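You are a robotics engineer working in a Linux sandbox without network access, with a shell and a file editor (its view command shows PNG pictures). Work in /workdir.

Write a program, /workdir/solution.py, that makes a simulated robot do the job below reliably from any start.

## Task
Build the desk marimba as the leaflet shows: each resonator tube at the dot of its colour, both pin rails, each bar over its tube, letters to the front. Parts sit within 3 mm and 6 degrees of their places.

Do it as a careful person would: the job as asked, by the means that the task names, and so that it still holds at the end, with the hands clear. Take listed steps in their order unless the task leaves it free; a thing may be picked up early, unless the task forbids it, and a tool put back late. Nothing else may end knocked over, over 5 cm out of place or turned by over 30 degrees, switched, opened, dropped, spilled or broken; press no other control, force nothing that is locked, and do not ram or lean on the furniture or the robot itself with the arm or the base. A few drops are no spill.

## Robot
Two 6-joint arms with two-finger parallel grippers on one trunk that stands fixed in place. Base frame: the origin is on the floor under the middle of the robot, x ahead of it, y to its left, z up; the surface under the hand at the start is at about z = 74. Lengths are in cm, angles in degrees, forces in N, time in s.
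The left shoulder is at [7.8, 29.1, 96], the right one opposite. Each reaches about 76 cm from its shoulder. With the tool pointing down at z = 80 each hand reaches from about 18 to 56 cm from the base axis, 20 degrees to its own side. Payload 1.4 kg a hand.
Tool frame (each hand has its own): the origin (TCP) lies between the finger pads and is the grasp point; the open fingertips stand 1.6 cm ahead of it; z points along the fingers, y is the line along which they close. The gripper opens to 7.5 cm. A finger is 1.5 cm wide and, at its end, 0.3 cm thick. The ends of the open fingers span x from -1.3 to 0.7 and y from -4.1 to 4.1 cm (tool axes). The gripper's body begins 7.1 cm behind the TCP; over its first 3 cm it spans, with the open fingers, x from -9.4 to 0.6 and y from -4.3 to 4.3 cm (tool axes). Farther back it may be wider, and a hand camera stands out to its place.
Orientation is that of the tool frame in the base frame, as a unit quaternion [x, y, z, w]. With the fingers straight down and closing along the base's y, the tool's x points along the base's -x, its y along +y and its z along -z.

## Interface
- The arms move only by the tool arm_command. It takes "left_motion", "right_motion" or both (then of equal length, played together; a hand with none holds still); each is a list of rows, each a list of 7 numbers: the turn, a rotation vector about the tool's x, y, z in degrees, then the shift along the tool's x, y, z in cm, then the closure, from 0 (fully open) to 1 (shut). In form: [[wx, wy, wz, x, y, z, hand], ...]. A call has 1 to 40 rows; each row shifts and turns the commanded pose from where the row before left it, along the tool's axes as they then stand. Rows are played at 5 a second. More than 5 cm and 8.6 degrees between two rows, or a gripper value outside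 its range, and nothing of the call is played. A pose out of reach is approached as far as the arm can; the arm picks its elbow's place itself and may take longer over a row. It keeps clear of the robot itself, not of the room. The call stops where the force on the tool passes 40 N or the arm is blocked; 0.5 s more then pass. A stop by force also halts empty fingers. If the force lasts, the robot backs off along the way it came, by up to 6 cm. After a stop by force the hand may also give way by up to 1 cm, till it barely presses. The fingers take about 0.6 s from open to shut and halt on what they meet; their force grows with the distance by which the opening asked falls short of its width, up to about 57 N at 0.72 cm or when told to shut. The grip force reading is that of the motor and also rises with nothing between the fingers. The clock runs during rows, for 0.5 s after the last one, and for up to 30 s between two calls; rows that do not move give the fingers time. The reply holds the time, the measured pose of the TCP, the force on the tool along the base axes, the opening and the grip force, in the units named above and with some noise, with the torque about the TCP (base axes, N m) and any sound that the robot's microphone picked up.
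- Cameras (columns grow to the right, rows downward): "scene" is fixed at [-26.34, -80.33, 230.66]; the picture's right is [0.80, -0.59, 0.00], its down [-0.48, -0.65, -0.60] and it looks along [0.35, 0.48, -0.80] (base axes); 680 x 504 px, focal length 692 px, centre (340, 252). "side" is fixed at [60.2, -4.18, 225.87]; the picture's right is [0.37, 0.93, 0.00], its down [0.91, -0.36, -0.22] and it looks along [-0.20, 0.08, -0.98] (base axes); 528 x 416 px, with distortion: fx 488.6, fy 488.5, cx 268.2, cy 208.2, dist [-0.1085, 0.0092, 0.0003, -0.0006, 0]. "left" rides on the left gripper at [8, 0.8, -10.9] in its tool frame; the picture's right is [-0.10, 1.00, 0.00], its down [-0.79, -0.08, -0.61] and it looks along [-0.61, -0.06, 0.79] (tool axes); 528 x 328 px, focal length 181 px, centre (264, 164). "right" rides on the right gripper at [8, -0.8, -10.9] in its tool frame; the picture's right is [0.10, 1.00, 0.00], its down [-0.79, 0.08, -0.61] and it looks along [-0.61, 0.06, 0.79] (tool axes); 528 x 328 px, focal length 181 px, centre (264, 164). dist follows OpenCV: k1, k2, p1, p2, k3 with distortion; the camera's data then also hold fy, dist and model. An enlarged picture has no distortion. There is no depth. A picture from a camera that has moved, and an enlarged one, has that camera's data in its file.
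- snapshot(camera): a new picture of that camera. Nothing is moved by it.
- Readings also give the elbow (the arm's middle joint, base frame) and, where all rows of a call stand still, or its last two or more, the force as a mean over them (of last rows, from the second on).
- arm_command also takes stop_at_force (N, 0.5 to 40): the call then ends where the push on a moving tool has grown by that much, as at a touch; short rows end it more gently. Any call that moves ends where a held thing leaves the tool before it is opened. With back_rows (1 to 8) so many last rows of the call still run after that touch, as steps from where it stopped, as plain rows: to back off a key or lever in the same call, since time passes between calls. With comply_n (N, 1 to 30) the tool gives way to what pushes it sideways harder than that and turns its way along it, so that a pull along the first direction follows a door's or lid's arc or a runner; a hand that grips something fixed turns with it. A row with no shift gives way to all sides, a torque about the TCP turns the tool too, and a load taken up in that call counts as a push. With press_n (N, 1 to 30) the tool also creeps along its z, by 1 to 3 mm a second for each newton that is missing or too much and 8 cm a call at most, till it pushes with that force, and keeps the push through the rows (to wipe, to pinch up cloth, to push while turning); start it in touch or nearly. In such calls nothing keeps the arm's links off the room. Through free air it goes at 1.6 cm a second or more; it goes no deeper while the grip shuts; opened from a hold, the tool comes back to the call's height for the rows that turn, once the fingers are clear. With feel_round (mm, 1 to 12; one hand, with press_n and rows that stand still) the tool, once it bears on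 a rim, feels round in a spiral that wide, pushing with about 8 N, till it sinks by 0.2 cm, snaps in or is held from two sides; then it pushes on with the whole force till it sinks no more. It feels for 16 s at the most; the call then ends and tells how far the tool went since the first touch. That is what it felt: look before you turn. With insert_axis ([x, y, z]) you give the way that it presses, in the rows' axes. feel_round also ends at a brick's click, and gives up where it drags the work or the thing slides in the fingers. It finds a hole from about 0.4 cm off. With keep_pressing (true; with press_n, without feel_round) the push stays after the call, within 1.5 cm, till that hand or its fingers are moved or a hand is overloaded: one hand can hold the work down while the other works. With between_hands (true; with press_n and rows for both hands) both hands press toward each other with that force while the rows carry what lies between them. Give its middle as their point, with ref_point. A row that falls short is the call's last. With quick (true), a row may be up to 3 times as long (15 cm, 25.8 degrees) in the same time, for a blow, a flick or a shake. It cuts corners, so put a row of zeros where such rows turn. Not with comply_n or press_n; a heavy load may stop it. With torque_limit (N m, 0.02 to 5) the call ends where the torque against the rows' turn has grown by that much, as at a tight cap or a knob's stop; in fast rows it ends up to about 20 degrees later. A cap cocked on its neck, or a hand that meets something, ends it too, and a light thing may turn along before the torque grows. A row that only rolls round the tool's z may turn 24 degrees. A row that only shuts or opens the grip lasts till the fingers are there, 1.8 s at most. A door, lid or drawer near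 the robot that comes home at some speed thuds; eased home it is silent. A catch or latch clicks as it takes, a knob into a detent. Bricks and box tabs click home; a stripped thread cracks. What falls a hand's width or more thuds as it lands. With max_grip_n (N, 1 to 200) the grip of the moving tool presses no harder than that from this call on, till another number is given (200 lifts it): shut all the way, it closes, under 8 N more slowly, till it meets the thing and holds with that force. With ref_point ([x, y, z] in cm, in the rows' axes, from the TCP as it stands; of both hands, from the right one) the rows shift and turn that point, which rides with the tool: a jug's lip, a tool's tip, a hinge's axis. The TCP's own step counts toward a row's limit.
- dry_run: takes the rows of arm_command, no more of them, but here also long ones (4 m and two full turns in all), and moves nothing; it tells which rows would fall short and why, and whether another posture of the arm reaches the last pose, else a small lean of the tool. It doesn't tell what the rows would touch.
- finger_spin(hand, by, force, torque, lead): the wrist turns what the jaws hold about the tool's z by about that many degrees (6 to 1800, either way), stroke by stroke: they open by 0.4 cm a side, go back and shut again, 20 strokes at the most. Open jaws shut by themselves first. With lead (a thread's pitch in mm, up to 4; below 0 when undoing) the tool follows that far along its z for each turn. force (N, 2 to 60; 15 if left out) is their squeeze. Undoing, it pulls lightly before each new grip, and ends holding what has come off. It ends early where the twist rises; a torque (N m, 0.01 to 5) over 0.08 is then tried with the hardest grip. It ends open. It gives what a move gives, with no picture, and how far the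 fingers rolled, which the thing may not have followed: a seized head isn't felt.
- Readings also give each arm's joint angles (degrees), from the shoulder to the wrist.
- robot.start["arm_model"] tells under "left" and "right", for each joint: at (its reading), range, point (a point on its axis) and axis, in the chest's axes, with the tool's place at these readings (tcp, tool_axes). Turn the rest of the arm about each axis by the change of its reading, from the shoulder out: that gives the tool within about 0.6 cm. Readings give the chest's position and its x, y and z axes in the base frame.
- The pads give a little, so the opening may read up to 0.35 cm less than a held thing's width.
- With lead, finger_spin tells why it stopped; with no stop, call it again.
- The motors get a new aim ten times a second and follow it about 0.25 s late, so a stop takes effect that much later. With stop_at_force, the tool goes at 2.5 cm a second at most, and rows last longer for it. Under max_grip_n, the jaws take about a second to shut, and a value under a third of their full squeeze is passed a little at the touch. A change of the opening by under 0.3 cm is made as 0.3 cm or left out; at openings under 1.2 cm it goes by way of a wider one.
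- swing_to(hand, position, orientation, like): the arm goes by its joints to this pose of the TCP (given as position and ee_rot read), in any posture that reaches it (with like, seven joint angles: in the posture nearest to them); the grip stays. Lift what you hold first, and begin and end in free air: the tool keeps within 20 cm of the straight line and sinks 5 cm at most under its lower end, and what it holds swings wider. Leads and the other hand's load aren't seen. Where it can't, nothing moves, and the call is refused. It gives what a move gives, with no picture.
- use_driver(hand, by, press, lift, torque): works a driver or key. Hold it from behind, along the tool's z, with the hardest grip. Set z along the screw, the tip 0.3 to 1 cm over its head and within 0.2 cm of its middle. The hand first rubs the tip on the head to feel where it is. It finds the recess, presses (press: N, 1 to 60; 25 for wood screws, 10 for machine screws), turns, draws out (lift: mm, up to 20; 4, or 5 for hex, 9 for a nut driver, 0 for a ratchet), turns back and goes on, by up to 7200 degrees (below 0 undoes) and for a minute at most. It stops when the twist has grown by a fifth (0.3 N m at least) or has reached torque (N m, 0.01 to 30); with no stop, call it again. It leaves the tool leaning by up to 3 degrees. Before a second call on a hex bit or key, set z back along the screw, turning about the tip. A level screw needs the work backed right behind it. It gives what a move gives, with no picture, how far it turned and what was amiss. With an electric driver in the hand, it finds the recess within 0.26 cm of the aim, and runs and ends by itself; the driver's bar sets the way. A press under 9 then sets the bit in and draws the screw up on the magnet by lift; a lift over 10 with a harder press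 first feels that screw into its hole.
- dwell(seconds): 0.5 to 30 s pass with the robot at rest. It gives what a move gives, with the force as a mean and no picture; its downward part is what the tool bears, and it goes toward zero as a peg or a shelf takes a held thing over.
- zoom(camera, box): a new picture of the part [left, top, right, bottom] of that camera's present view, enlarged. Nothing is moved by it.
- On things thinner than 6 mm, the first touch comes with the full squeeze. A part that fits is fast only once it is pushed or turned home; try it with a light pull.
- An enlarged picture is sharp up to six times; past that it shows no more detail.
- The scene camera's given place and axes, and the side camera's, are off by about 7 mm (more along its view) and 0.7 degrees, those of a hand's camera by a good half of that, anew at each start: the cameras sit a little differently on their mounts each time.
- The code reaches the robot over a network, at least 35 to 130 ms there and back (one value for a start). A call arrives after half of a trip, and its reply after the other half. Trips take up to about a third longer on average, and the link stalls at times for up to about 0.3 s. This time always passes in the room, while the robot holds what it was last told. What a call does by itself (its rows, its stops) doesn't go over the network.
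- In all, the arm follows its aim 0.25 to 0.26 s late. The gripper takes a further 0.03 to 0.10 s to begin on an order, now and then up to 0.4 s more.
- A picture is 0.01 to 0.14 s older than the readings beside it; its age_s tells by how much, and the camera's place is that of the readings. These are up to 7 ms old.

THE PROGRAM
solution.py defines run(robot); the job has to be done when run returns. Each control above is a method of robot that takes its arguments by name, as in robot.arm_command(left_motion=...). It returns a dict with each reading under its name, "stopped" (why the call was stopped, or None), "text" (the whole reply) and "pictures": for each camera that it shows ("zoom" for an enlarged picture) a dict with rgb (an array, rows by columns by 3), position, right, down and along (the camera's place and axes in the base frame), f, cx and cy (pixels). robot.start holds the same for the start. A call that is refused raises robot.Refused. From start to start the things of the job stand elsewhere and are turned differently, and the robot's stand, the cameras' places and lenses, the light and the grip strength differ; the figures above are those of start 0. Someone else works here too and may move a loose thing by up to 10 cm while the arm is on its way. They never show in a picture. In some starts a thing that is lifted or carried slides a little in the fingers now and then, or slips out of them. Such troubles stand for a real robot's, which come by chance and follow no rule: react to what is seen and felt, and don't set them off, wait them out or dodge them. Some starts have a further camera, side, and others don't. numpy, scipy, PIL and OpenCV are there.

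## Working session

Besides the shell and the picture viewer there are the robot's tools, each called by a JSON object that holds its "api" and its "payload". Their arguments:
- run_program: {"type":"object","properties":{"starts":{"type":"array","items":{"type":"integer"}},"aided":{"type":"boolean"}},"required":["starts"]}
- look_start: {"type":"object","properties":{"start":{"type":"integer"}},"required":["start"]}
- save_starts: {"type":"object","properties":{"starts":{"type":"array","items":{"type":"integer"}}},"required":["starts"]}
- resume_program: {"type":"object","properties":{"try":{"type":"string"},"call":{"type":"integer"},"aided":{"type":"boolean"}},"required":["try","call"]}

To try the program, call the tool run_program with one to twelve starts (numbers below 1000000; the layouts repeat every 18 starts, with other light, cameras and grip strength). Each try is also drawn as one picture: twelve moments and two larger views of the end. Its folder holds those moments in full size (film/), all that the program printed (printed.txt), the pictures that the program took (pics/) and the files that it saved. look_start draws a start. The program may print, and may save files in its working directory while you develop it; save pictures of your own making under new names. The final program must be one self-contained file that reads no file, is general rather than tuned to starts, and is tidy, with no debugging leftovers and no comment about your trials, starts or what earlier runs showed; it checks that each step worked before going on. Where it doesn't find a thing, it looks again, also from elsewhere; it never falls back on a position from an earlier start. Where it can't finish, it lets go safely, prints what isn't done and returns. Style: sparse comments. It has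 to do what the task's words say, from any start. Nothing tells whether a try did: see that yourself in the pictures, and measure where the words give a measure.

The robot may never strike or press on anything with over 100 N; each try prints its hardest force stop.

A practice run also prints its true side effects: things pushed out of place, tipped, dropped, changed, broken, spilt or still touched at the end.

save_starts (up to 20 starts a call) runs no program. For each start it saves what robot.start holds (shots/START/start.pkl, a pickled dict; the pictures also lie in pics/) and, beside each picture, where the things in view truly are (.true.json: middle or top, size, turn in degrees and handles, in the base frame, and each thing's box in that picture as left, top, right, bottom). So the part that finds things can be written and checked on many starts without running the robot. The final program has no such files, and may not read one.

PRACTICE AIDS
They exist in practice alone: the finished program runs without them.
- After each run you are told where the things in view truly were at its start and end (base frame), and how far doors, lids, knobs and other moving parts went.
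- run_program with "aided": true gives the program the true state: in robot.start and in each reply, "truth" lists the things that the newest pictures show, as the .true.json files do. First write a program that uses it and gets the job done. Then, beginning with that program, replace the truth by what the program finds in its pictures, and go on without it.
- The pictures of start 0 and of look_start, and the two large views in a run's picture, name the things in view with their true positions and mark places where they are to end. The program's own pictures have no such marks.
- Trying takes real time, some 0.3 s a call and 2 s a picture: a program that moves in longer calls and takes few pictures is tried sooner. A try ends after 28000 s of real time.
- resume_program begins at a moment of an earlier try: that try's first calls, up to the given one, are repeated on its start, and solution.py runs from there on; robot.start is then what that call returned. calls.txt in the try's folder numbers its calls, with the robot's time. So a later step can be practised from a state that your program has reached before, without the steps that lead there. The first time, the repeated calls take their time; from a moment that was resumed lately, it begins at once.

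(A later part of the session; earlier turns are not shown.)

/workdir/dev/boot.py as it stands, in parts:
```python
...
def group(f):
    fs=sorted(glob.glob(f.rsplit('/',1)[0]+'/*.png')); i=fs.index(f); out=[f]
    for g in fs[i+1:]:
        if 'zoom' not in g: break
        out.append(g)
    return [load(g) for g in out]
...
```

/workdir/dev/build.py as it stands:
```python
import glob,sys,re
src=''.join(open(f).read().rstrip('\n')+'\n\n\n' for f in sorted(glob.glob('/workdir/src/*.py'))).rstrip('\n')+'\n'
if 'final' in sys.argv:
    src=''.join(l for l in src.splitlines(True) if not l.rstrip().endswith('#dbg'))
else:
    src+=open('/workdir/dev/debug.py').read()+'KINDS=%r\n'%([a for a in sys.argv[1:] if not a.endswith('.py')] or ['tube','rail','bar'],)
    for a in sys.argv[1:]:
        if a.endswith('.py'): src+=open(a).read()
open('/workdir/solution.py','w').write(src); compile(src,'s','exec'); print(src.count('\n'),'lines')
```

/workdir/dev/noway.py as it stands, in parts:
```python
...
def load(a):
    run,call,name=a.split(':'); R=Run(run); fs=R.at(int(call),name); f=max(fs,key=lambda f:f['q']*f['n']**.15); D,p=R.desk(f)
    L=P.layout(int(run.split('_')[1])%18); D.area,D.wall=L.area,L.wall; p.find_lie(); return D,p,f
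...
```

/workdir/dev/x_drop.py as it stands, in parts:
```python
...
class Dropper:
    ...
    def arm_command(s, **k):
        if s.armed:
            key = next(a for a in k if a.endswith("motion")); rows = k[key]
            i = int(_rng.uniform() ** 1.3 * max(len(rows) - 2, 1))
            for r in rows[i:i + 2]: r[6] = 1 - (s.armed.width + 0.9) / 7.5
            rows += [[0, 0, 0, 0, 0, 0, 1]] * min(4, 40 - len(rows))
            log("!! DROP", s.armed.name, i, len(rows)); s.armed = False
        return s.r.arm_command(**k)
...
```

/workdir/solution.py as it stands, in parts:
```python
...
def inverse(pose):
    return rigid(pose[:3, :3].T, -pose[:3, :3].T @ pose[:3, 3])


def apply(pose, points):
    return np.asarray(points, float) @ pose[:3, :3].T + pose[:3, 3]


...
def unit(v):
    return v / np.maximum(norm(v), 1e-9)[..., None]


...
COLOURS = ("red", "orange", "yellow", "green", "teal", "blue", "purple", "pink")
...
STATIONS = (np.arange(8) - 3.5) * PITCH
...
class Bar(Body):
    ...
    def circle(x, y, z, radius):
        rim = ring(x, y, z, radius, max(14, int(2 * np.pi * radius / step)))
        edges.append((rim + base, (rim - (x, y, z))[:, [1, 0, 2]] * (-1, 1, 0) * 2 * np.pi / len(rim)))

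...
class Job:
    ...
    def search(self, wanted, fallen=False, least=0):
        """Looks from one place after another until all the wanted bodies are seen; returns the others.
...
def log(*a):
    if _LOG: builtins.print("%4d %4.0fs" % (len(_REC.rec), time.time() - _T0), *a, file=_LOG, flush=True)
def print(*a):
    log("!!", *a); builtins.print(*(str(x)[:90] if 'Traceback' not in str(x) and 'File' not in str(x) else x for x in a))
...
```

```bash
cd /workdir; cat > dev/entry2.py <<'E'
import sys,pickle,re,glob,numpy as np
sys.path[:0]=['/workdir','/workdir/dev']
import solution as S
np.set_printoptions(precision=2,suppress=True,linewidth=200)
num=lambda s:[np.array(x.split(),float) for x in re.findall(r'\[([^\]]*)\]',s)]
out=[]
for d in sorted(sum((glob.glob(f'/workdir/runs/{r}_*') for r in sys.argv[1:]),[])):
    F={}
    for f in pickle.load(open(d+'/fits.pkl','rb')):
        if f['name']=='frame': F[f['call']]=f
    cur=None
    for l in open(d+'/log.txt').read().splitlines():
        m=re.search(r'===== (\w+ \w+)$',l)
        if m: name=m.group(1)
        if ' gap ' in l: cur=dict(run=d[14:],name=name,looks=[]) if 'tube' in name else None; out+=[cur] if cur else []
        if cur and ' offsets ' in l:
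            c=int(l.split()[0]); f=F[c]; a=num(l); eye=S.apply(S.inverse(f['pose']),f['views'][0][1][:3,3])
            u=S.unit(eye[:2]-(S.STATIONS[S.COLOURS.index(name.split()[0])],0))
            cur['looks'].append([c,a[0][:2]@u,a[0][:2]@(-u[1],u[0]),a[0][2],a[2][2],0,*a[0][:2]])
        if cur and 'BLOCKED' in l: cur['looks'][-1][5]=1
pickle.dump([o for o in out if o['looks']],open('/tmp/entries.pkl','wb'))
E
python3 dev/entry2.py 022 030 031 032 033; python3 - <<'E'
import pickle,numpy as np,cv2
np.set_printoptions(precision=2,suppress=True,linewidth=200)
O=pickle.load(open('/tmp/entries.pkl','rb')); C='red orange yellow green teal blue purple pink'.split()
T=[]
for o in O:
    L=np.array(o['looks'])
    for i in range(1,len(L)):
        if L[i-1,3]>0 and (L[i,3]<-0.1) and not L[i-1,5]:
            j=i
            while j+1<len(L) and not L[j,5] and L[j,3]>-1.0: j+=1
            T.append([C.index(o['name'].split()[0]),L[j,5] and L[j,3]>-1,*L[i-1,1:4],*L[i,1:5],*L[i,6:8]])
T=np.array(T); print(len(T),T[:,1].mean())
im=np.full((1200,1200,3),255,np.uint8)
for k in range(8):
    m=T[:,0]==k; p=m&(T[:,1]==0); b=m&(T[:,1]==1)
    print(C[k],p.sum(),'pass',np.median(T[p,2:4],0),np.median(T[p,5:8],0),T[p,5:7].std(0),'blocked',b.sum(),np.median(T[b,5:8],0) if b.any() else '', np.sort(T[b,7]))
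    for r,cols in enumerate(((5,6),(2,3))):
        c=np.array([150+300*(k%4),150+300*(k//4)+600*r]); cv2.circle(im,tuple(map(int,c)),50,(0,0,0)); cv2.putText(im,C[k]+(' at entry',' hover')[r],(int(c[0])-140,int(c[1])-130),0,.5,(0,0,0))
        for t in T[m]: cv2.circle(im,tuple((c+500*t[list(cols)]).astype(int).tolist()),3,(0,0,255) if t[1] else (0,160,0),-1)
cv2.imwrite('/tmp/a.png',im)
E
```

```text
500 0.17
red 52 pass [0.01 0.01] [-0.01  0.01 -0.68] [0.1  0.06] blocked 24 [-0.11  0.03 -0.27] [-0.59 -0.58 -0.57 -0.56 -0.56 -0.5  -0.39 -0.39 -0.37 -0.32 -0.27 -0.27 -0.26 -0.26 -0.26 -0.25 -0.24 -0.21 -0.2  -0.18 -0.16 -0.16 -0.14 -0.13]
orange 52 pass [0.02 0.01] [ 0.01  0.01 -0.68] [0.08 0.05] blocked 16 [ 0.02  0.05 -0.36] [-0.61 -0.58 -0.56 -0.56 -0.55 -0.54 -0.47 -0.37 -0.35 -0.33 -0.28 -0.24 -0.23 -0.2  -0.17 -0.15]
yellow 53 pass [0.01 0.01] [ 0.02  0.01 -0.63] [0.07 0.05] blocked 2 [-0.09  0.01 -0.46] [-0.54 -0.38]
green 50 pass [ 0.   -0.01] [ 0.   -0.01 -0.64] [0.05 0.04] blocked 3 [-0.12  0.01 -0.23] [-0.26 -0.23 -0.14]
teal 52 pass [0. 0.] [-0.01  0.02 -0.69] [0.06 0.04] blocked 7 [ 0.09  0.05 -0.42] [-0.46 -0.46 -0.42 -0.42 -0.41 -0.14 -0.14]
blue 52 pass [-0.   -0.01] [ 0.01  0.01 -0.67] [0.05 0.05] blocked 12 [ 0.07 -0.08 -0.38] [-0.57 -0.54 -0.42 -0.4  -0.39 -0.38 -0.38 -0.37 -0.36 -0.35 -0.34 -0.19]
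purple 52 pass [ 0. -0.] [-0.    0.01 -0.67] [0.08 0.04] blocked 11 [ 0.02  0.07 -0.48] [-0.51 -0.5  -0.5  -0.5  -0.48 -0.48 -0.47 -0.47 -0.47 -0.46 -0.16]
pink 52 pass [0.02 0.01] [ 0.01 -0.   -0.68] [0.06 0.05] blocked 10 [ 0.12 -0.08 -0.36] [-0.54 -0.43 -0.42 -0.41 -0.37 -0.36 -0.35 -0.35 -0.35 -0.32]
```

View /tmp/a.png

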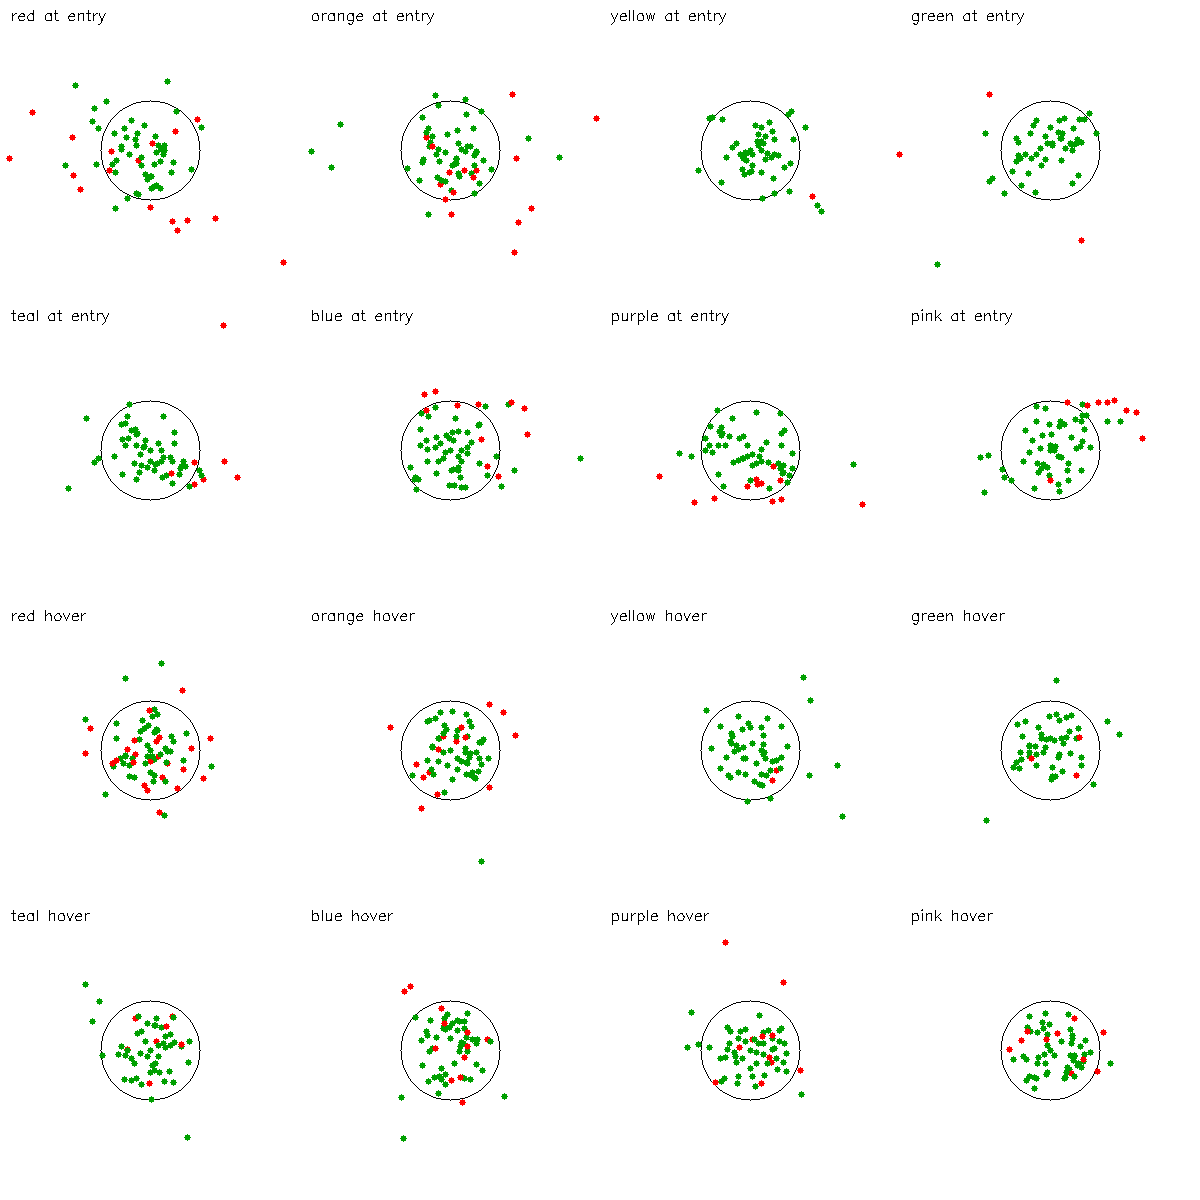

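```bash
cd /workdir; cp solution.py /tmp/solution_033_dev.py; rm -rf /tmp/src_033; cp -r src /tmp/src_033; cat > solution.py <<'E'
import numpy as np
from scipy.spatial.transform import Rotation
def run(robot):
    s=robot.arm_command(left_motion=[[0,0,0,0,0,0,1 if robot.start.get('left_finger_gap',7)<5 else 0]]) if 'left_position' not in robot.start else robot.start
    h='left' if s['left_finger_gap']<5 else 'right'
    R=Rotation.from_quat(s[h+'_ee_rot']).as_matrix(); p0=np.array(s[h+'_position'])
    print(h,s[h+'_ft_force'])
    a=np.arange(9)*np.pi/4
    P=np.vstack([[0,0,0],np.c_[.3*np.cos(a),.3*np.sin(a),-.4+0*a],[0,0,-.4],[0,0,-.4]])
    for path in (P,np.array([[0,0,0],[0,0,-.4],[0,0,-.8],[0,0,-.8]])):
        r=robot.arm_command(**{h+'_motion':[[0,0,0,*map(float,d@R),1] for d in np.diff(path,axis=0)]})
        print((np.array(r[h+'_position'])-p0).round(2),r[h+'_ft_force'])
E
```

```text
(no output)
```

{"api": "resume_program", "payload": {"try": "033_start240", "call": 128}}

```text
start 240: the program ran to its end; ended at 212 s after 2 calls; force stops 0; side effects: dm tube2 is still touched; picture: runs/034_start240/film.png
truly, at the start (base frame, cm): marimba frame middle [44.9, 4.6, 78.9], turned -112.0 degrees; resonator tube middle [23.4, 42.2, 77.7], turned -99.0 degrees; tone bar middle [42.4, -26.5, 74.7], turned -88.0 degrees; resonator tube middle [19.4, -24.8, 77.2], turned -99.0 degrees; tone bar middle [41.0, 34.1, 74.7], turned -89.0 degrees; resonator tube middle [22.7, 29.3, 76.8], turned -73.0 degrees; tone bar middle [40.7, 41.4, 74.7], turned -97.0 degrees; resonator tube middle [24.6, -39.0, 76.6], turned -92.0 degrees; tone bar middle [46.0, -39.5, 74.7], turned -104.0 degrees; resonator tube middle [24.0, 50.9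, 76.3], turned -54.0 degrees; tone bar middle [37.9, -20.5, 74.7], turned -86.0 degrees; resonator tube middle [19.6, -19.1, 76.0], turned -104.0 degrees; tone bar middle [43.8, 52.0, 74.7], turned -96.0 degrees; resonator tube middle [17.8, 35.5, 75.7], turned -99.0 degrees; tone bar middle [40.8, 28.1, 74.7], turned -91.0 degrees; resonator tube middle [22.2, -33.0, 75.6], turned -86.0 degrees
truly, at the end (base frame, cm): marimba frame middle [44.9, 4.6, 78.9], turned -112.0 degrees; resonator tube middle [50.3, 18.0, 79.1], turned 173.0 degrees; tone bar middle [42.4, -26.5, 74.7], turned -88.0 degrees; resonator tube middle [48.7, 14.3, 84.2], turned -146.0 degrees; tone bar middle [41.0, 34.1, 74.7], turned -89.0 degrees; resonator tube middle [22.7, 29.3, 76.8], turned -73.0 degrees; tone bar middle [40.7, 41.4, 74.7], turned -97.0 degrees; resonator tube middle [24.6, -39.0, 76.6], turned -92.0 degrees; tone bar middle [46.0, -39.5, 74.7], turned -104.0 degrees; resonator tube middle [24.0, 50.9, 76.3], turned -54.0 degrees; tone bar middle [37.9, -20.5, 74.7], turned -86.0 degrees; resonator tube middle [19.6, -19.1, 76.0], turned -104.0 degrees; tone bar middle [43.8, 52.0, 74.7], turned -96.0 degrees; resonator tube middle [17.8, 35.5, 75.7], turned -99.0 degrees; tone bar middle [40.8, 28.1, 74.7], turned -91.0 degrees; resonator tube middle [22.2, -33.0, 75.6], turned -86.0 degrees
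left [3.7, -1.6, 8.3]
[-0.03  0.   -0.06] [2.4, -0.7, 11.9]
[-0.09  0.08 -0.25] [0.2, -1.3, 22.0]
```

{"api": "resume_program", "payload": {"try": "032_start225", "call": 80}}

```text
start 225: the program ran to its end; ended at 111 s after 2 calls; force stops 0; side effects: dm tube1 is still touched; picture: runs/035_start225/film.png
truly, at the start (base frame, cm): marimba frame middle [47.8, -1.9, 78.9], turned -91.0 degrees; resonator tube middle [23.8, 36.2, 77.7], turned -101.0 degrees; tone bar middle [45.5, -30.1, 74.7], turned -91.0 degrees; resonator tube middle [23.1, -33.2, 77.2], turned -82.0 degrees; tone bar middle [52.2, 29.7, 74.7], turned -83.0 degrees; resonator tube middle [30.3, 23.7, 76.8], turned -91.0 degrees; tone bar middle [44.2, 36.5, 74.7], turned -89.0 degrees; resonator tube middle [38.9, -45.2, 76.6], turned -97.0 degrees; tone bar middle [55.1, -47.3, 74.7], turned -113.0 degrees; resonator tube middle [30.1, 35.6, 76.3], turned -113.0 degrees; tone bar middle [45.6, -24.4, 74.7], turned -87.0 degrees; resonator tube middle [32.0, -22.2, 76.0], turned -86.0 degrees; tone bar middle [44.8, 45.6, 74.7], turned -76.0 degrees; resonator tube middle [23.0, 25.4, 75.7], turned -96.0 degrees; tone bar middle [47.3, 22.0, 74.7], turned -84.0 degrees; resonator tube middle [24.8, -39.6, 75.6], turned -113.0 degrees
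truly, at the end (base frame, cm): marimba frame middle [47.8, -1.9, 78.9], turned -91.0 degrees; resonator tube middle [48.3, 12.4, 83.6], turned -146.0 degrees; tone bar middle [45.5, -30.1, 74.7], turned -91.0 degrees; resonator tube middle [23.1, -33.2, 77.2], turned -82.0 degrees; tone bar middle [52.2, 29.7, 74.7], turned -83.0 degrees; resonator tube middle [30.3, 23.7, 76.8], turned -91.0 degrees; tone bar middle [44.2, 36.5, 74.7], turned -89.0 degrees; resonator tube middle [38.9, -45.2, 76.6], turned -97.0 degrees; tone bar middle [55.1, -47.3, 74.7], turned -113.0 degrees; resonator tube middle [30.1, 35.6, 76.3], turned -113.0 degrees; tone bar middle [45.6, -24.4, 74.7], turned -87.0 degrees; resonator tube middle [32.0, -22.2, 76.0], turned -86.0 degrees; tone bar middle [44.8, 45.6, 74.7], turned -76.0 degrees; resonator tube middle [23.0, 25.4, 75.7], turned -96.0 degrees; tone bar middle [47.3, 22.0, 74.7], turned -84.0 degrees; resonator tube middle [24.8, -39.6, 75.6], turned -113.0 degrees
left [3.0, -1.6, 7.1]
[ 0.04  0.05 -0.09] [1.9, -1.4, 12.3]
[ 0.42 -0.37 -1.05] [1.2, -0.6, -0.3]
```

{"api": "resume_program", "payload": {"try": "032_start236", "call": 69}}

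```text
start 236: the program ran to its end; ended at 98 s after 2 calls; force stops 0; side effects: dm tube1 is still touched; picture: runs/036_start236/film.png
truly, at the start (base frame, cm): marimba frame middle [47.3, -4.7, 78.9], turned -90.0 degrees; resonator tube middle [30.7, 31.5, 77.7], turned -95.0 degrees; tone bar middle [56.5, -36.2, 74.7], turned -93.0 degrees; resonator tube middle [28.0, -30.2, 77.2], turned -76.0 degrees; tone bar middle [51.7, 25.0, 74.7], turned -94.0 degrees; resonator tube middle [38.5, 18.0, 76.8], turned -84.0 degrees; tone bar middle [49.3, 31.7, 74.7], turned -90.0 degrees; resonator tube middle [39.3, -55.1, 76.6], turned -58.0 degrees; tone bar middle [59.6, -50.7, 74.7], turned -89.0 degrees; resonator tube middle [30.5, 37.3, 76.3], turned -60.0 degrees; tone bar middle [51.5, -28.1, 74.7], turned -98.0 degrees; resonator tube middle [34.6, -32.8, 76.0], turned -109.0 degrees; tone bar middle [47.1, 39.6, 74.7], turned -109.0 degrees; resonator tube middle [29.6, 21.7, 75.7], turned -94.0 degrees; tone bar middle [54.1, 19.1, 74.7], turned -90.0 degrees; resonator tube middle [34.2, -41.2, 75.6], turned -96.0 degrees
truly, at the end (base frame, cm): marimba frame middle [47.3, -4.7, 78.9], turned -90.0 degrees; resonator tube middle [47.3, 9.6, 83.1], turned -160.0 degrees; tone bar middle [56.5, -36.2, 74.7], turned -93.0 degrees; resonator tube middle [28.0, -30.2, 77.2], turned -76.0 degrees; tone bar middle [51.7, 25.0, 74.7], turned -94.0 degrees; resonator tube middle [38.5, 18.0, 76.8], turned -84.0 degrees; tone bar middle [49.3, 31.7, 74.7], turned -90.0 degrees; resonator tube middle [39.3, -55.1, 76.6], turned -58.0 degrees; tone bar middle [59.6, -50.7, 74.7], turned -89.0 degrees; resonator tube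 middle [30.5, 37.3, 76.3], turned -60.0 degrees; tone bar middle [51.5, -28.1, 74.7], turned -98.0 degrees; resonator tube middle [34.6, -32.8, 76.0], turned -109.0 degrees; tone bar middle [47.1, 39.6, 74.7], turned -109.0 degrees; resonator tube middle [29.6, 21.7, 75.7], turned -94.0 degrees; tone bar middle [54.1, 19.1, 74.7], turned -90.0 degrees; resonator tube middle [34.2, -41.2, 75.6], turned -96.0 degrees
left [1.8, -0.9, 11.4]
[ 0.56 -0.4  -1.34] [5.0, -2.7, 0.2]
[ 0.5  -0.37 -1.92] [2.4, -2.3, 1.3]
```

```bash
cd /workdir && diff -r src /tmp/src_033 && echo same; python3 dev/build.py final && wc -l solution.py && awk 'length>120' solution.py | wc -l && grep -n "log(\|KINDS\|#dbg\|open(\|imwrite\|pickle\|truth" solution.py; python3 -c "import ast,sys;ast.parse(open('/workdir/solution.py').read())"; python3 -m pyflakes solution.py 2>&1 | head
```

```text
same
1680 lines
1680 solution.py
0
355:    return (0.707 * (red - blue) + 0.408j * (2 * green - red - blue)) / total, np.log(total / 3)
595:            score += weight * np.log(np.where(view.free[cells], share[cells], 0.3).mean(1) + 0.05)
python3.13: No module named pyflakes
```

```bash
cd /workdir && sed -n 1,420p solution.py
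```

```text
"""Builds the desk marimba: tubes, then pin rails, then bars.

Parts are found by fitting 3-D models to the hand cameras' pictures. A held part and the frame
are fitted in the same pictures, so their relative pose does not depend on the arm's readings.
"""
import itertools
from collections import Counter, namedtuple
from functools import cached_property

import cv2
import numpy as np
from scipy.spatial.transform import Rotation

# ---------------------------------------------------------------- rigid poses

UP = np.array([0.0, 0.0, 1.0])
DOWNWARD = np.diag([-1.0, 1.0, -1.0])


def rigid(rot=np.eye(3), at=(0, 0, 0)):
    pose = np.eye(4)
    pose[:3, :3], pose[:3, 3] = rot, at
    return pose


def turn(*degrees):
    return Rotation.from_rotvec(np.ravel(degrees), degrees=True).as_matrix()


def turn_of(rot):
    return Rotation.from_matrix(rot[:3, :3]).as_rotvec(degrees=True)


def pointing(yaw, tilt=0.0, roll=0.0):
    """Tool axes with the fingers down, tipped away from the hand's camera by tilt."""
    return Rotation.from_euler("ZXY", [yaw, roll, -tilt], degrees=True).as_matrix() @ DOWNWARD


def planar(x, y, z, yaw=0.0):
    return rigid(turn(0, 0, yaw), (x, y, z))


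def inverse(pose):
    return rigid(pose[:3, :3].T, -pose[:3, :3].T @ pose[:3, 3])


def apply(pose, points):
    return np.asarray(points, float) @ pose[:3, :3].T + pose[:3, 3]


def carry(poses, points):
    """The points as each of the poses carries them."""
    return np.asarray(points) @ poses[:, :3, :3].transpose(0, 2, 1) + poses[:, None, :3, 3]


def shifted(pose, by):
    return rigid(pose[:3, :3], pose[:3, 3] + by)


def raised(pose, by):
    return shifted(pose, by * UP)


def turned(pose, rot, about):
    return rigid(rot @ pose[:3, :3], rot @ (pose[:3, 3] - about) + about)


def blend(a, b, share):
    rot = a[:3, :3] @ turn(share * turn_of(a[:3, :3].T @ b[:3, :3]))
    return rigid(rot, a[:3, 3] + share * (b[:3, 3] - a[:3, 3]))


def norm(v):
    return np.linalg.norm(v, axis=-1)


def unit(v):
    return v / np.maximum(norm(v), 1e-9)[..., None]


def wrap(degrees):
    return (degrees + 180) % 360 - 180


def heading(v):
    return np.degrees(np.arctan2(v[1], v[0]))


def lean(pose):
    return np.degrees(np.arccos(np.clip(pose[2, 2], -1, 1)))


def ring(x, y, z, radius, count):
    a = (np.arange(count) + 0.5) * 2 * np.pi / count
    return np.stack([x + radius * np.cos(a), y + radius * np.sin(a), np.full(count, float(z))], 1)


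def grid(xs, ys, zs):
    return np.array(list(itertools.product(xs, ys, zs)), float)


# ---------------------------------------------------------------- the kit

TABLE = 74.0
COLOURS = ("red", "orange", "yellow", "green", "teal", "blue", "purple", "pink")
GREY, BLACK, WOOD, ROSE, FELT, BRASS, METAL, BORE = range(8, 16)

# Per material: hue, saturation and log brightness against the table. Light hardly changes the hue.
HUE, SATURATION, BRIGHTNESS = np.array([
    (-28, 0.35, -0.7), (-5, 0.32, -0.45), (20, 0.29, -0.3), (90, 0.24, -0.85),
    (151, 0.25, -0.6), (-166, 0.29, -0.7), (-125, 0.19, -0.55), (-59, 0.145, -0.25),
    (0, 0, -0.05), (0, 0, -1.5), (5, 0.13, -0.5), (-14, 0.16, -1.05),
    (116, 0.12, -0.95), (13, 0.30, -1.0), (0, 0, -0.7), (-14, 0.10, -2.0)], np.float32).T
HUE_AXIS = np.exp(1j * np.radians(HUE))
SPREADS = np.stack([0.022 + 0.15 * SATURATION, np.where(SATURATION, 0.009, 0.022), np.where(SATURATION, 0.65, 0.5)])
SPREADS[:, METAL], SPREADS[:, BORE] = (0.025, 0.025, 0.9), (0.08, 0.04, 0.6)
CONTRAST = ~np.eye(len(HUE), dtype=bool)
CONTRAST[[GREY, METAL, WOOD, BRASS], [METAL, GREY, BRASS, WOOD]] = False

PITCH = 4.1
STATIONS = (np.arange(8) - 3.5) * PITCH
PLATE_TOP, BOARD_TOP, DOWEL_TOP, DOWEL_X = 7.42, 8.0, 9.82, 17.6
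COLLAR, FELT_TOP, PIN_TOP = 1.42, 1.62, 4.22
PAD = np.array([0.0, 0.0, 1.1])
TILTS = (-20, -10, 0, 10, 20, 27, 34)

Solid = namedtuple("Solid", "material x y half low high round taper holes lining")


def box(material, x, y, width, depth, low, high, holes=(), lining=BORE):
    return Solid(material, x, y, (width / 2, depth / 2), low, high, False, 0, holes, lining)


def rod(material, x, y, radius, low, high, holes=(), taper=0):
    return Solid(material, x, y, (radius, radius), low, high, True, taper, holes, METAL)


def peg(material, x, y, radius, low, high):
    return [rod(material, x, y, radius, low, high - 0.25), rod(material, x, y, radius, high - 0.25, high, taper=0.4)]


def corners_of(solids):
    return np.vstack([grid((s.x - s.half[0], s.x + s.half[0]), (s.y - s.half[1], s.y + s.half[1]),
                           (s.low, s.high)) for s in solids])


class Lie:
    """A way in which a part rests on the table, with the grasps that suit it.

    It is found by its key material. The fingers close on its width at one of the holds, and spins are
    the turns that leave it alike. A fallen part is to be brought into the lie named then, and may
    touch down there tipped by one of the tips. Makeshifts only serve to get it out of a tight spot.
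    """

    def __init__(self, key, width=0, holds=(), tilts=TILTS, yaws=(90, -90), rolls=(0,), spins=(0,),
                 rest=np.eye(4), then=None, tips=(0,)):
        self.key, self.width, self.rest, self.then, self.tips, self.makeshifts = key, width, rest, then, tips, []
        self.spins = np.array([planar(0, 0, 0, spin) for spin in spins])
        grasps, awkward = [], []
        for hold, yaw, tilt, roll in itertools.product(holds, yaws[:1] if 180 in spins else yaws, tilts, rolls):
            rot = rest[:3, :3].T @ pointing(yaw, tilt, roll)
            grasps.append(rigid(rot, hold - rot @ PAD + 0.01 * abs(roll) * UP))
            awkward.append(((tilt - 8) / 25) ** 2 + (norm(hold[:2]) / 3.3) ** 2 + 0.4 * abs(roll))
        self.grasps, self.awkward = np.array(grasps), np.array(awkward) * (0.4 if then else 1)


class Body:
    """A piece of the kit; pose is where it was last seen.

    A part's seat is its place on the frame, entry the height over the seat at which it meets
    its hole or pins, feet the points that must then line up, and width what the fingers are to span.
    """
    least_edges, least_quality = 25, 0.62

    def __init__(self, name, solids):
        self.name, self.solids = name, solids
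        self.low, self.high = corners_of(solids).min(0), corners_of(solids).max(0)
        self.shell = grid(*(np.linspace(a, b, 2 + int((b - a) / 2.5)) for a, b in zip(self.low, self.high)))
        self.pose, self.lie, self.width, self.seated = None, None, None, False

    @property
    def centre(self):
        return apply(self.pose, (self.low + self.high) / 2)

    def coincides(self, pose, other):
        """Whether another piece of its kind is on the map where this one would be in that pose."""
        middle = apply(inverse(pose), other.centre)
        return type(other) is type(self) and norm(middle - np.clip(middle, self.low, self.high)) < 0.4

    def find_lie(self):
        spins = self.lies[0].spins
        fits = np.array([(self.pose @ spins)[:, 2, :3] @ lie.rest[2, :3] for lie in self.lies])
        lie, spin = np.unravel_index(fits.round(6).argmax(), fits.shape)
        self.lie, self.pose = self.lies[lie], self.pose @ spins[spin]


class Frame(Body):
    least_edges = 100

    def __init__(self):
        solids = [box(BLACK, 0, 0, 33.44, 6.76, PLATE_TOP - 0.5, PLATE_TOP,
                      [(x, 0, 1.58) for x in STATIONS], BLACK)]
        solids += [rod(k, x, -2.6, 0.56, PLATE_TOP, PLATE_TOP + 0.06) for k, x in enumerate(STATIONS)]
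        solids += [box(WOOD, 0, y, 33.44, 0.9, 0.9, 3.2) for y in (-4.0, 4.0)]
        for x, depth, dowel in ((-DOWEL_X, 15.1, 5.8), (DOWEL_X, 11.8, 4.14)):
            solids.append(box(WOOD, x, 0, 1.76, depth, 0.4, BOARD_TOP))
            solids += [s for y in (-dowel, dowel) for s in peg(METAL, x, y, 0.3, BOARD_TOP, DOWEL_TOP)]
        super().__init__("frame", solids)
        self.lies = [Lie(key) for key in (0, 3, 5, 7, WOOD)]


class Tube(Body):
    feet, play = np.zeros((1, 3)), 0.08

    def __init__(self, k):
        height = (7.35, 6.5, 5.7, 5.3, 4.6, 4.0, 3.5, 3.3)[k]
        neck, bore = height - COLLAR, [(0, 0, 1.38)]
        super().__init__(f"{COLOURS[k]} tube", [rod(k, 0, 0, 1.8, height - 0.09, height, bore, 0.7),
                                                rod(k, 0, 0, 1.8, neck, height - 0.09, bore),
                                                rod(METAL, 0, 0, 1.5, 0, neck)])
        self.seat, self.entry = planar(STATIONS[k], 0, PLATE_TOP - neck), neck
        hold, steep, spins = np.array([0, 0, height - 0.85]), (-42, -35, -28, *TILTS, 41, 47), range(0, 360, 15)
        upright = Lie(k, 3.6, [hold], spins=spins)
        lying = Lie(k, 3.6, [hold], steep, rest=rigid(turn(heading((0.3, neck)), 0, 0), 1.5 * UP),
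                    then=upright, tips=(-8, 0, 8))
        across = Lie(k, 3.5, [hold + (0, 0.3, 0), 0.8 * UP], rest=lying.rest, then=lying)
        along = Lie(k, height + 0.2, [height / 2 * UP + (0, 0.4, 0)], yaws=(0, 180), rest=lying.rest, then=lying)
        lying.makeshifts = [lie for lie in (across, along) if lie.width < 7]
        inverted = Lie(k, 3.6, [hold - 0.3 * UP], steep, spins=spins, rest=rigid(turn(180, 0, 0), height * UP),
                       then=lying, tips=(-20, 0, 20))
        self.lies = upright, lying, inverted


class Rail(Body):
    """Held by two neighbouring pins, so that the camera sees both of its ends."""
    feet, play = grid((-DOWEL_X, DOWEL_X), [0], [0]), 0.1
    least_edges, least_quality = 150, 0.55

    def __init__(self, side):
        solids = [box(WOOD, 0, 0, 37.0, 1.54, 0, 1.4, [(x, 0, 0.31) for x in self.feet[:, 0]]),
                  box(FELT, 0, 0, 32.7, 1.15, 1.4, FELT_TOP)]
        solids += [s for x in STATIONS for s in peg(BRASS, x, 0, 0.19, FELT_TOP, PIN_TOP)]
        super().__init__("rear rail" if side > 0 else "front rail", solids)
        self.seat, self.entry = planar(0, side * 4.968, BOARD_TOP, -side * 2.7), DOWEL_TOP - BOARD_TOP
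        span, gaps, tilts = PITCH + 0.38, PITCH * np.arange(-2, 3), (-30, *TILTS, 41)
        upright = Lie(FELT, span, grid(gaps, [0], [2.8]), tilts, spins=(0, 180))
        self.lies = upright, Lie(WOOD, span, grid(gaps, [0.2], [3.45]), tilts,
                                 rest=rigid(turn(90, 0, 0), 0.77 * UP), then=upright, tips=(0, 18))


class Bar(Body):
    play = 0.12

    def __init__(self, k):
        length = 20.5 - 0.7 * k
        self.feet = grid([0], (-0.276 * length, 0.276 * length), [0])
        super().__init__(f"{COLOURS[k]} bar", [
            box(ROSE, 0, 0, 3.4, length, 0, 1.5, [(0, y, 0.3) for y in self.feet[:, 1]]),
            rod(k, 0, 1.7 - length / 2, 1.07, 1.5, 1.51)])
        self.seat, self.entry = planar(STATIONS[k], 0, BOARD_TOP + FELT_TOP), PIN_TOP - FELT_TOP
        holds = grid([0], (1.9 - length / 2, -2.5, 0, 2.5, length / 2 - 1.9), [0.95])
        upright = Lie(k, 3.4, holds, rolls=(-10, 0, 10))
        self.lies = upright, Lie(ROSE, 3.4, holds[::4] - 0.3 * UP, (-28, *TILTS),
                                 rest=rigid(turn(180, 0, 0), 1.5 * UP), then=upright, tips=(-72, 72))


# ---------------------------------------------------------------- seeing


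def cast(solid, origin, rays):
    """Depth at which each ray meets the solid, inf where it misses."""
    o = origin - (solid.x, solid.y, 0)
    rays = np.where(np.abs(rays) < 1e-9, 1e-9, rays)
    a, b = (solid.low - o[2]) / rays[:, 2], (solid.high - o[2]) / rays[:, 2]
    near, far = np.minimum(a, b), np.maximum(a, b)
    if solid.round:
        radius, growth = solid.half[0] - solid.taper * (o[2] - solid.low), -solid.taper * rays[:, 2]
        square, middle = (rays[:, :2] ** 2).sum(1) - growth ** 2, radius * growth - rays[:, :2] @ o[:2]
        root = np.sqrt(np.maximum(middle ** 2 - square * (o[:2] @ o[:2] - radius ** 2), 0))
        near = np.maximum(near, (middle - root) / square)
        far = np.minimum(far, np.where(square > 0, (middle + root) / square, np.inf))
    else:
        for i in (0, 1):
            a, b = (-solid.half[i] - o[i]) / rays[:, i], (solid.half[i] - o[i]) / rays[:, i]
            near, far = np.maximum(near, np.minimum(a, b)), np.minimum(far, np.maximum(a, b))
    hit = (near < far) & (near > 0)
    in_hole = np.zeros(len(rays), bool)
    for x, y, radius in solid.holes:
        enters = norm(o[:2] + near[:, None] * rays[:, :2] - (x, y)) < radius
        leaves = norm(o[:2] + far[:, None] * rays[:, :2] - (x, y)) < radius
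        hit &= ~(enters & leaves)
        in_hole |= enters
    return np.where(hit, near, np.inf), in_hole


def trace(bodies, eye, rays):
    """Depth, material and running number of the solid that each ray meets first."""
    depth, material, owner = np.full(len(rays), np.inf), np.full(len(rays), GREY), np.full(len(rays), -1)
    numbers = itertools.count()
    for solids, pose in bodies:
        origin, local = apply(inverse(pose), eye), rays @ pose[:3, :3]
        directions = unit(local)
        for solid, number in zip(solids, numbers):
            middle = (solid.x, solid.y, (solid.low + solid.high) / 2) - origin
            size = solid.half[0] ** 2 + solid.half[1] ** 2 + (solid.high - solid.low) ** 2 / 4
            near = np.flatnonzero((directions @ middle) ** 2 > middle @ middle - size)
            if len(near):
                d, in_hole = cast(solid, origin, local[near])
                first = d < depth[near]
                near, in_hole = near[first], in_hole[first]
                depth[near] = d[first]
                material[near] = np.where(in_hole, solid.lining, solid.material)
                owner[near] = np.where(in_hole, -1, number)
    return depth, material, owner


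def outline(solid, eye, step=0.25):
    """The solid's edges as seen from the eye, each as the middles and directions of its short pieces."""
    edges, base = [], (solid.x, solid.y, 0)

    def line(a, b):
        a, b = np.add(a, base), np.add(b, base)
        count = 1 + int(norm(b - a) / step)
        edges.append((a + np.outer((np.arange(count) + 0.5) / count, b - a), np.tile((b - a) / count, (count, 1))))

    def circle(x, y, z, radius):
        rim = ring(x, y, z, radius, max(14, int(2 * np.pi * radius / step)))
        edges.append((rim + base, (rim - (x, y, z))[:, [1, 0, 2]] * (-1, 1, 0) * 2 * np.pi / len(rim)))

    levels = (solid.high, solid.low) if solid.high - solid.low > 0.1 else (solid.high,)
    if solid.round:
        radius = {z: solid.half[0] - solid.taper * (z - solid.low) for z in (solid.low, solid.high, eye[2])}
        for z in levels:
            circle(0, 0, z, radius[z])
        to_eye = eye[:2] - (solid.x, solid.y)
        if norm(to_eye) > abs(radius[eye[2]]):
            for side in (-1, 1):
                a = np.radians(heading(to_eye)) + side * np.arccos(radius[eye[2]] / norm(to_eye))
                line(*[(radius[z] * np.cos(a), radius[z] * np.sin(a), z) for z in (solid.low, solid.high)])
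    else:
        corners = np.array([(-1, -1), (1, -1), (1, 1), (-1, 1)]) * solid.half
        for a, b in zip(corners, np.roll(corners, 1, 0)):
            line((*a, solid.low), (*a, solid.high))
            for z in levels:
                line((*a, z), (*b, z))
    for (x, y, radius), z in itertools.product(solid.holes, levels):
        circle(x, y, z, radius)
    return edges


def shade(rgb):
    """Chroma, as a complex number whose angle is the hue, and log brightness of white-balanced colours."""
    red, green, blue = np.moveaxis(rgb + 0.03, -1, 0)
    total = red + green + blue
    return (0.707 * (red - blue) + 0.408j * (2 * green - red - blue)) / total, np.log(total / 3)


def likeness(chroma, brightness, material):
    turned_chroma, lighter = chroma / HUE_AXIS[material], brightness - BRIGHTNESS[material]
    full, spread = SATURATION[material], SPREADS[:, material]
    paler = turned_chroma.real - np.clip(turned_chroma.real, full * np.exp(-1.4 * np.maximum(lighter, 0)), full)
    grain = 0.003 * np.exp(-brightness)
    distance = ((paler / np.hypot(spread[0], grain)) ** 2 + (lighter / spread[2]) ** 2
                + (turned_chroma.imag / np.hypot(spread[1] + 0.03 * abs(chroma), grain)) ** 2)
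    return np.square(np.square(1 / (1 + distance / 6)))


class View:
    """One picture, with the camera's pose in the base frame."""

    def __init__(self, picture, pose, white, hidden=()):
        self.rgb = picture["rgb"].astype(np.float32) / np.asarray(white, np.float32)
        self.f, self.centre = picture["f"], np.array([picture["cx"], picture["cy"]])
        self.size = np.array(self.rgb.shape[1::-1])
        self.pose = pose
        self.free = np.ones(self.rgb.shape[:2], np.uint8)
        for corners in hidden:
            hull = cv2.convexHull(np.clip(self.project(corners), -1e4, 1e4).astype(np.int32))
            cv2.fillConvexPoly(self.free, hull, 0)
        self.free[[0, 1, -2, -1]] = 0
        self.free[:, [0, 1, -2, -1]] = 0

    def project(self, points):
        q = (points - self.pose[:3, 3]) @ self.pose[:3, :3]
        return self.centre + self.f * q[..., :2] / np.maximum(q[..., 2:], 0.05)

    def rays(self, pixels):
        flat = (pixels - self.centre) / self.f
        return np.c_[flat, np.ones(len(flat))] @ self.pose[:3, :3].T

    def at_height(self, pixels, z):
        rays = self.rays(pixels)
        depth = (z - self.pose[2, 3]) / np.minimum(rays[:, 2], -1e-3)
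        return self.pose[:3, 3] + rays * depth[:, None]

    def cells(self, pixels):
        cell = np.clip(pixels, 0, self.size - 1).astype(int)
        return cell[..., 1], cell[..., 0]

    def sees(self, pixels):
        return self.free[self.cells(pixels)] > 0

    def colours(self, pixels):
        pixels = (pixels - 0.5).astype(np.float32)
        return cv2.remap(self.rgb, pixels[..., 0], pixels[..., 1], cv2.INTER_LINEAR,
                         borderMode=cv2.BORDER_REPLICATE)

    @cached_property
    def shares(self):
        """For each material, how likely each pixel shows it."""
        shades = shade(cv2.GaussianBlur(self.rgb, (0, 0), 0.7))
        like = np.stack([likeness(*shades, material) for material in range(len(HUE))])
        shares = like / (like.sum(0) + 1e-4)
        # In shadow, felt looks like the green paint, and both felt and wood get as dark as a hole.
        shares[FELT] += shares[COLOURS.index("green")]
        shares[[FELT, WOOD]] += 0.2 * shares[BORE]
        return shares


Edges = namedtuple("Edges", "points normals inner outer clean body worth")
```

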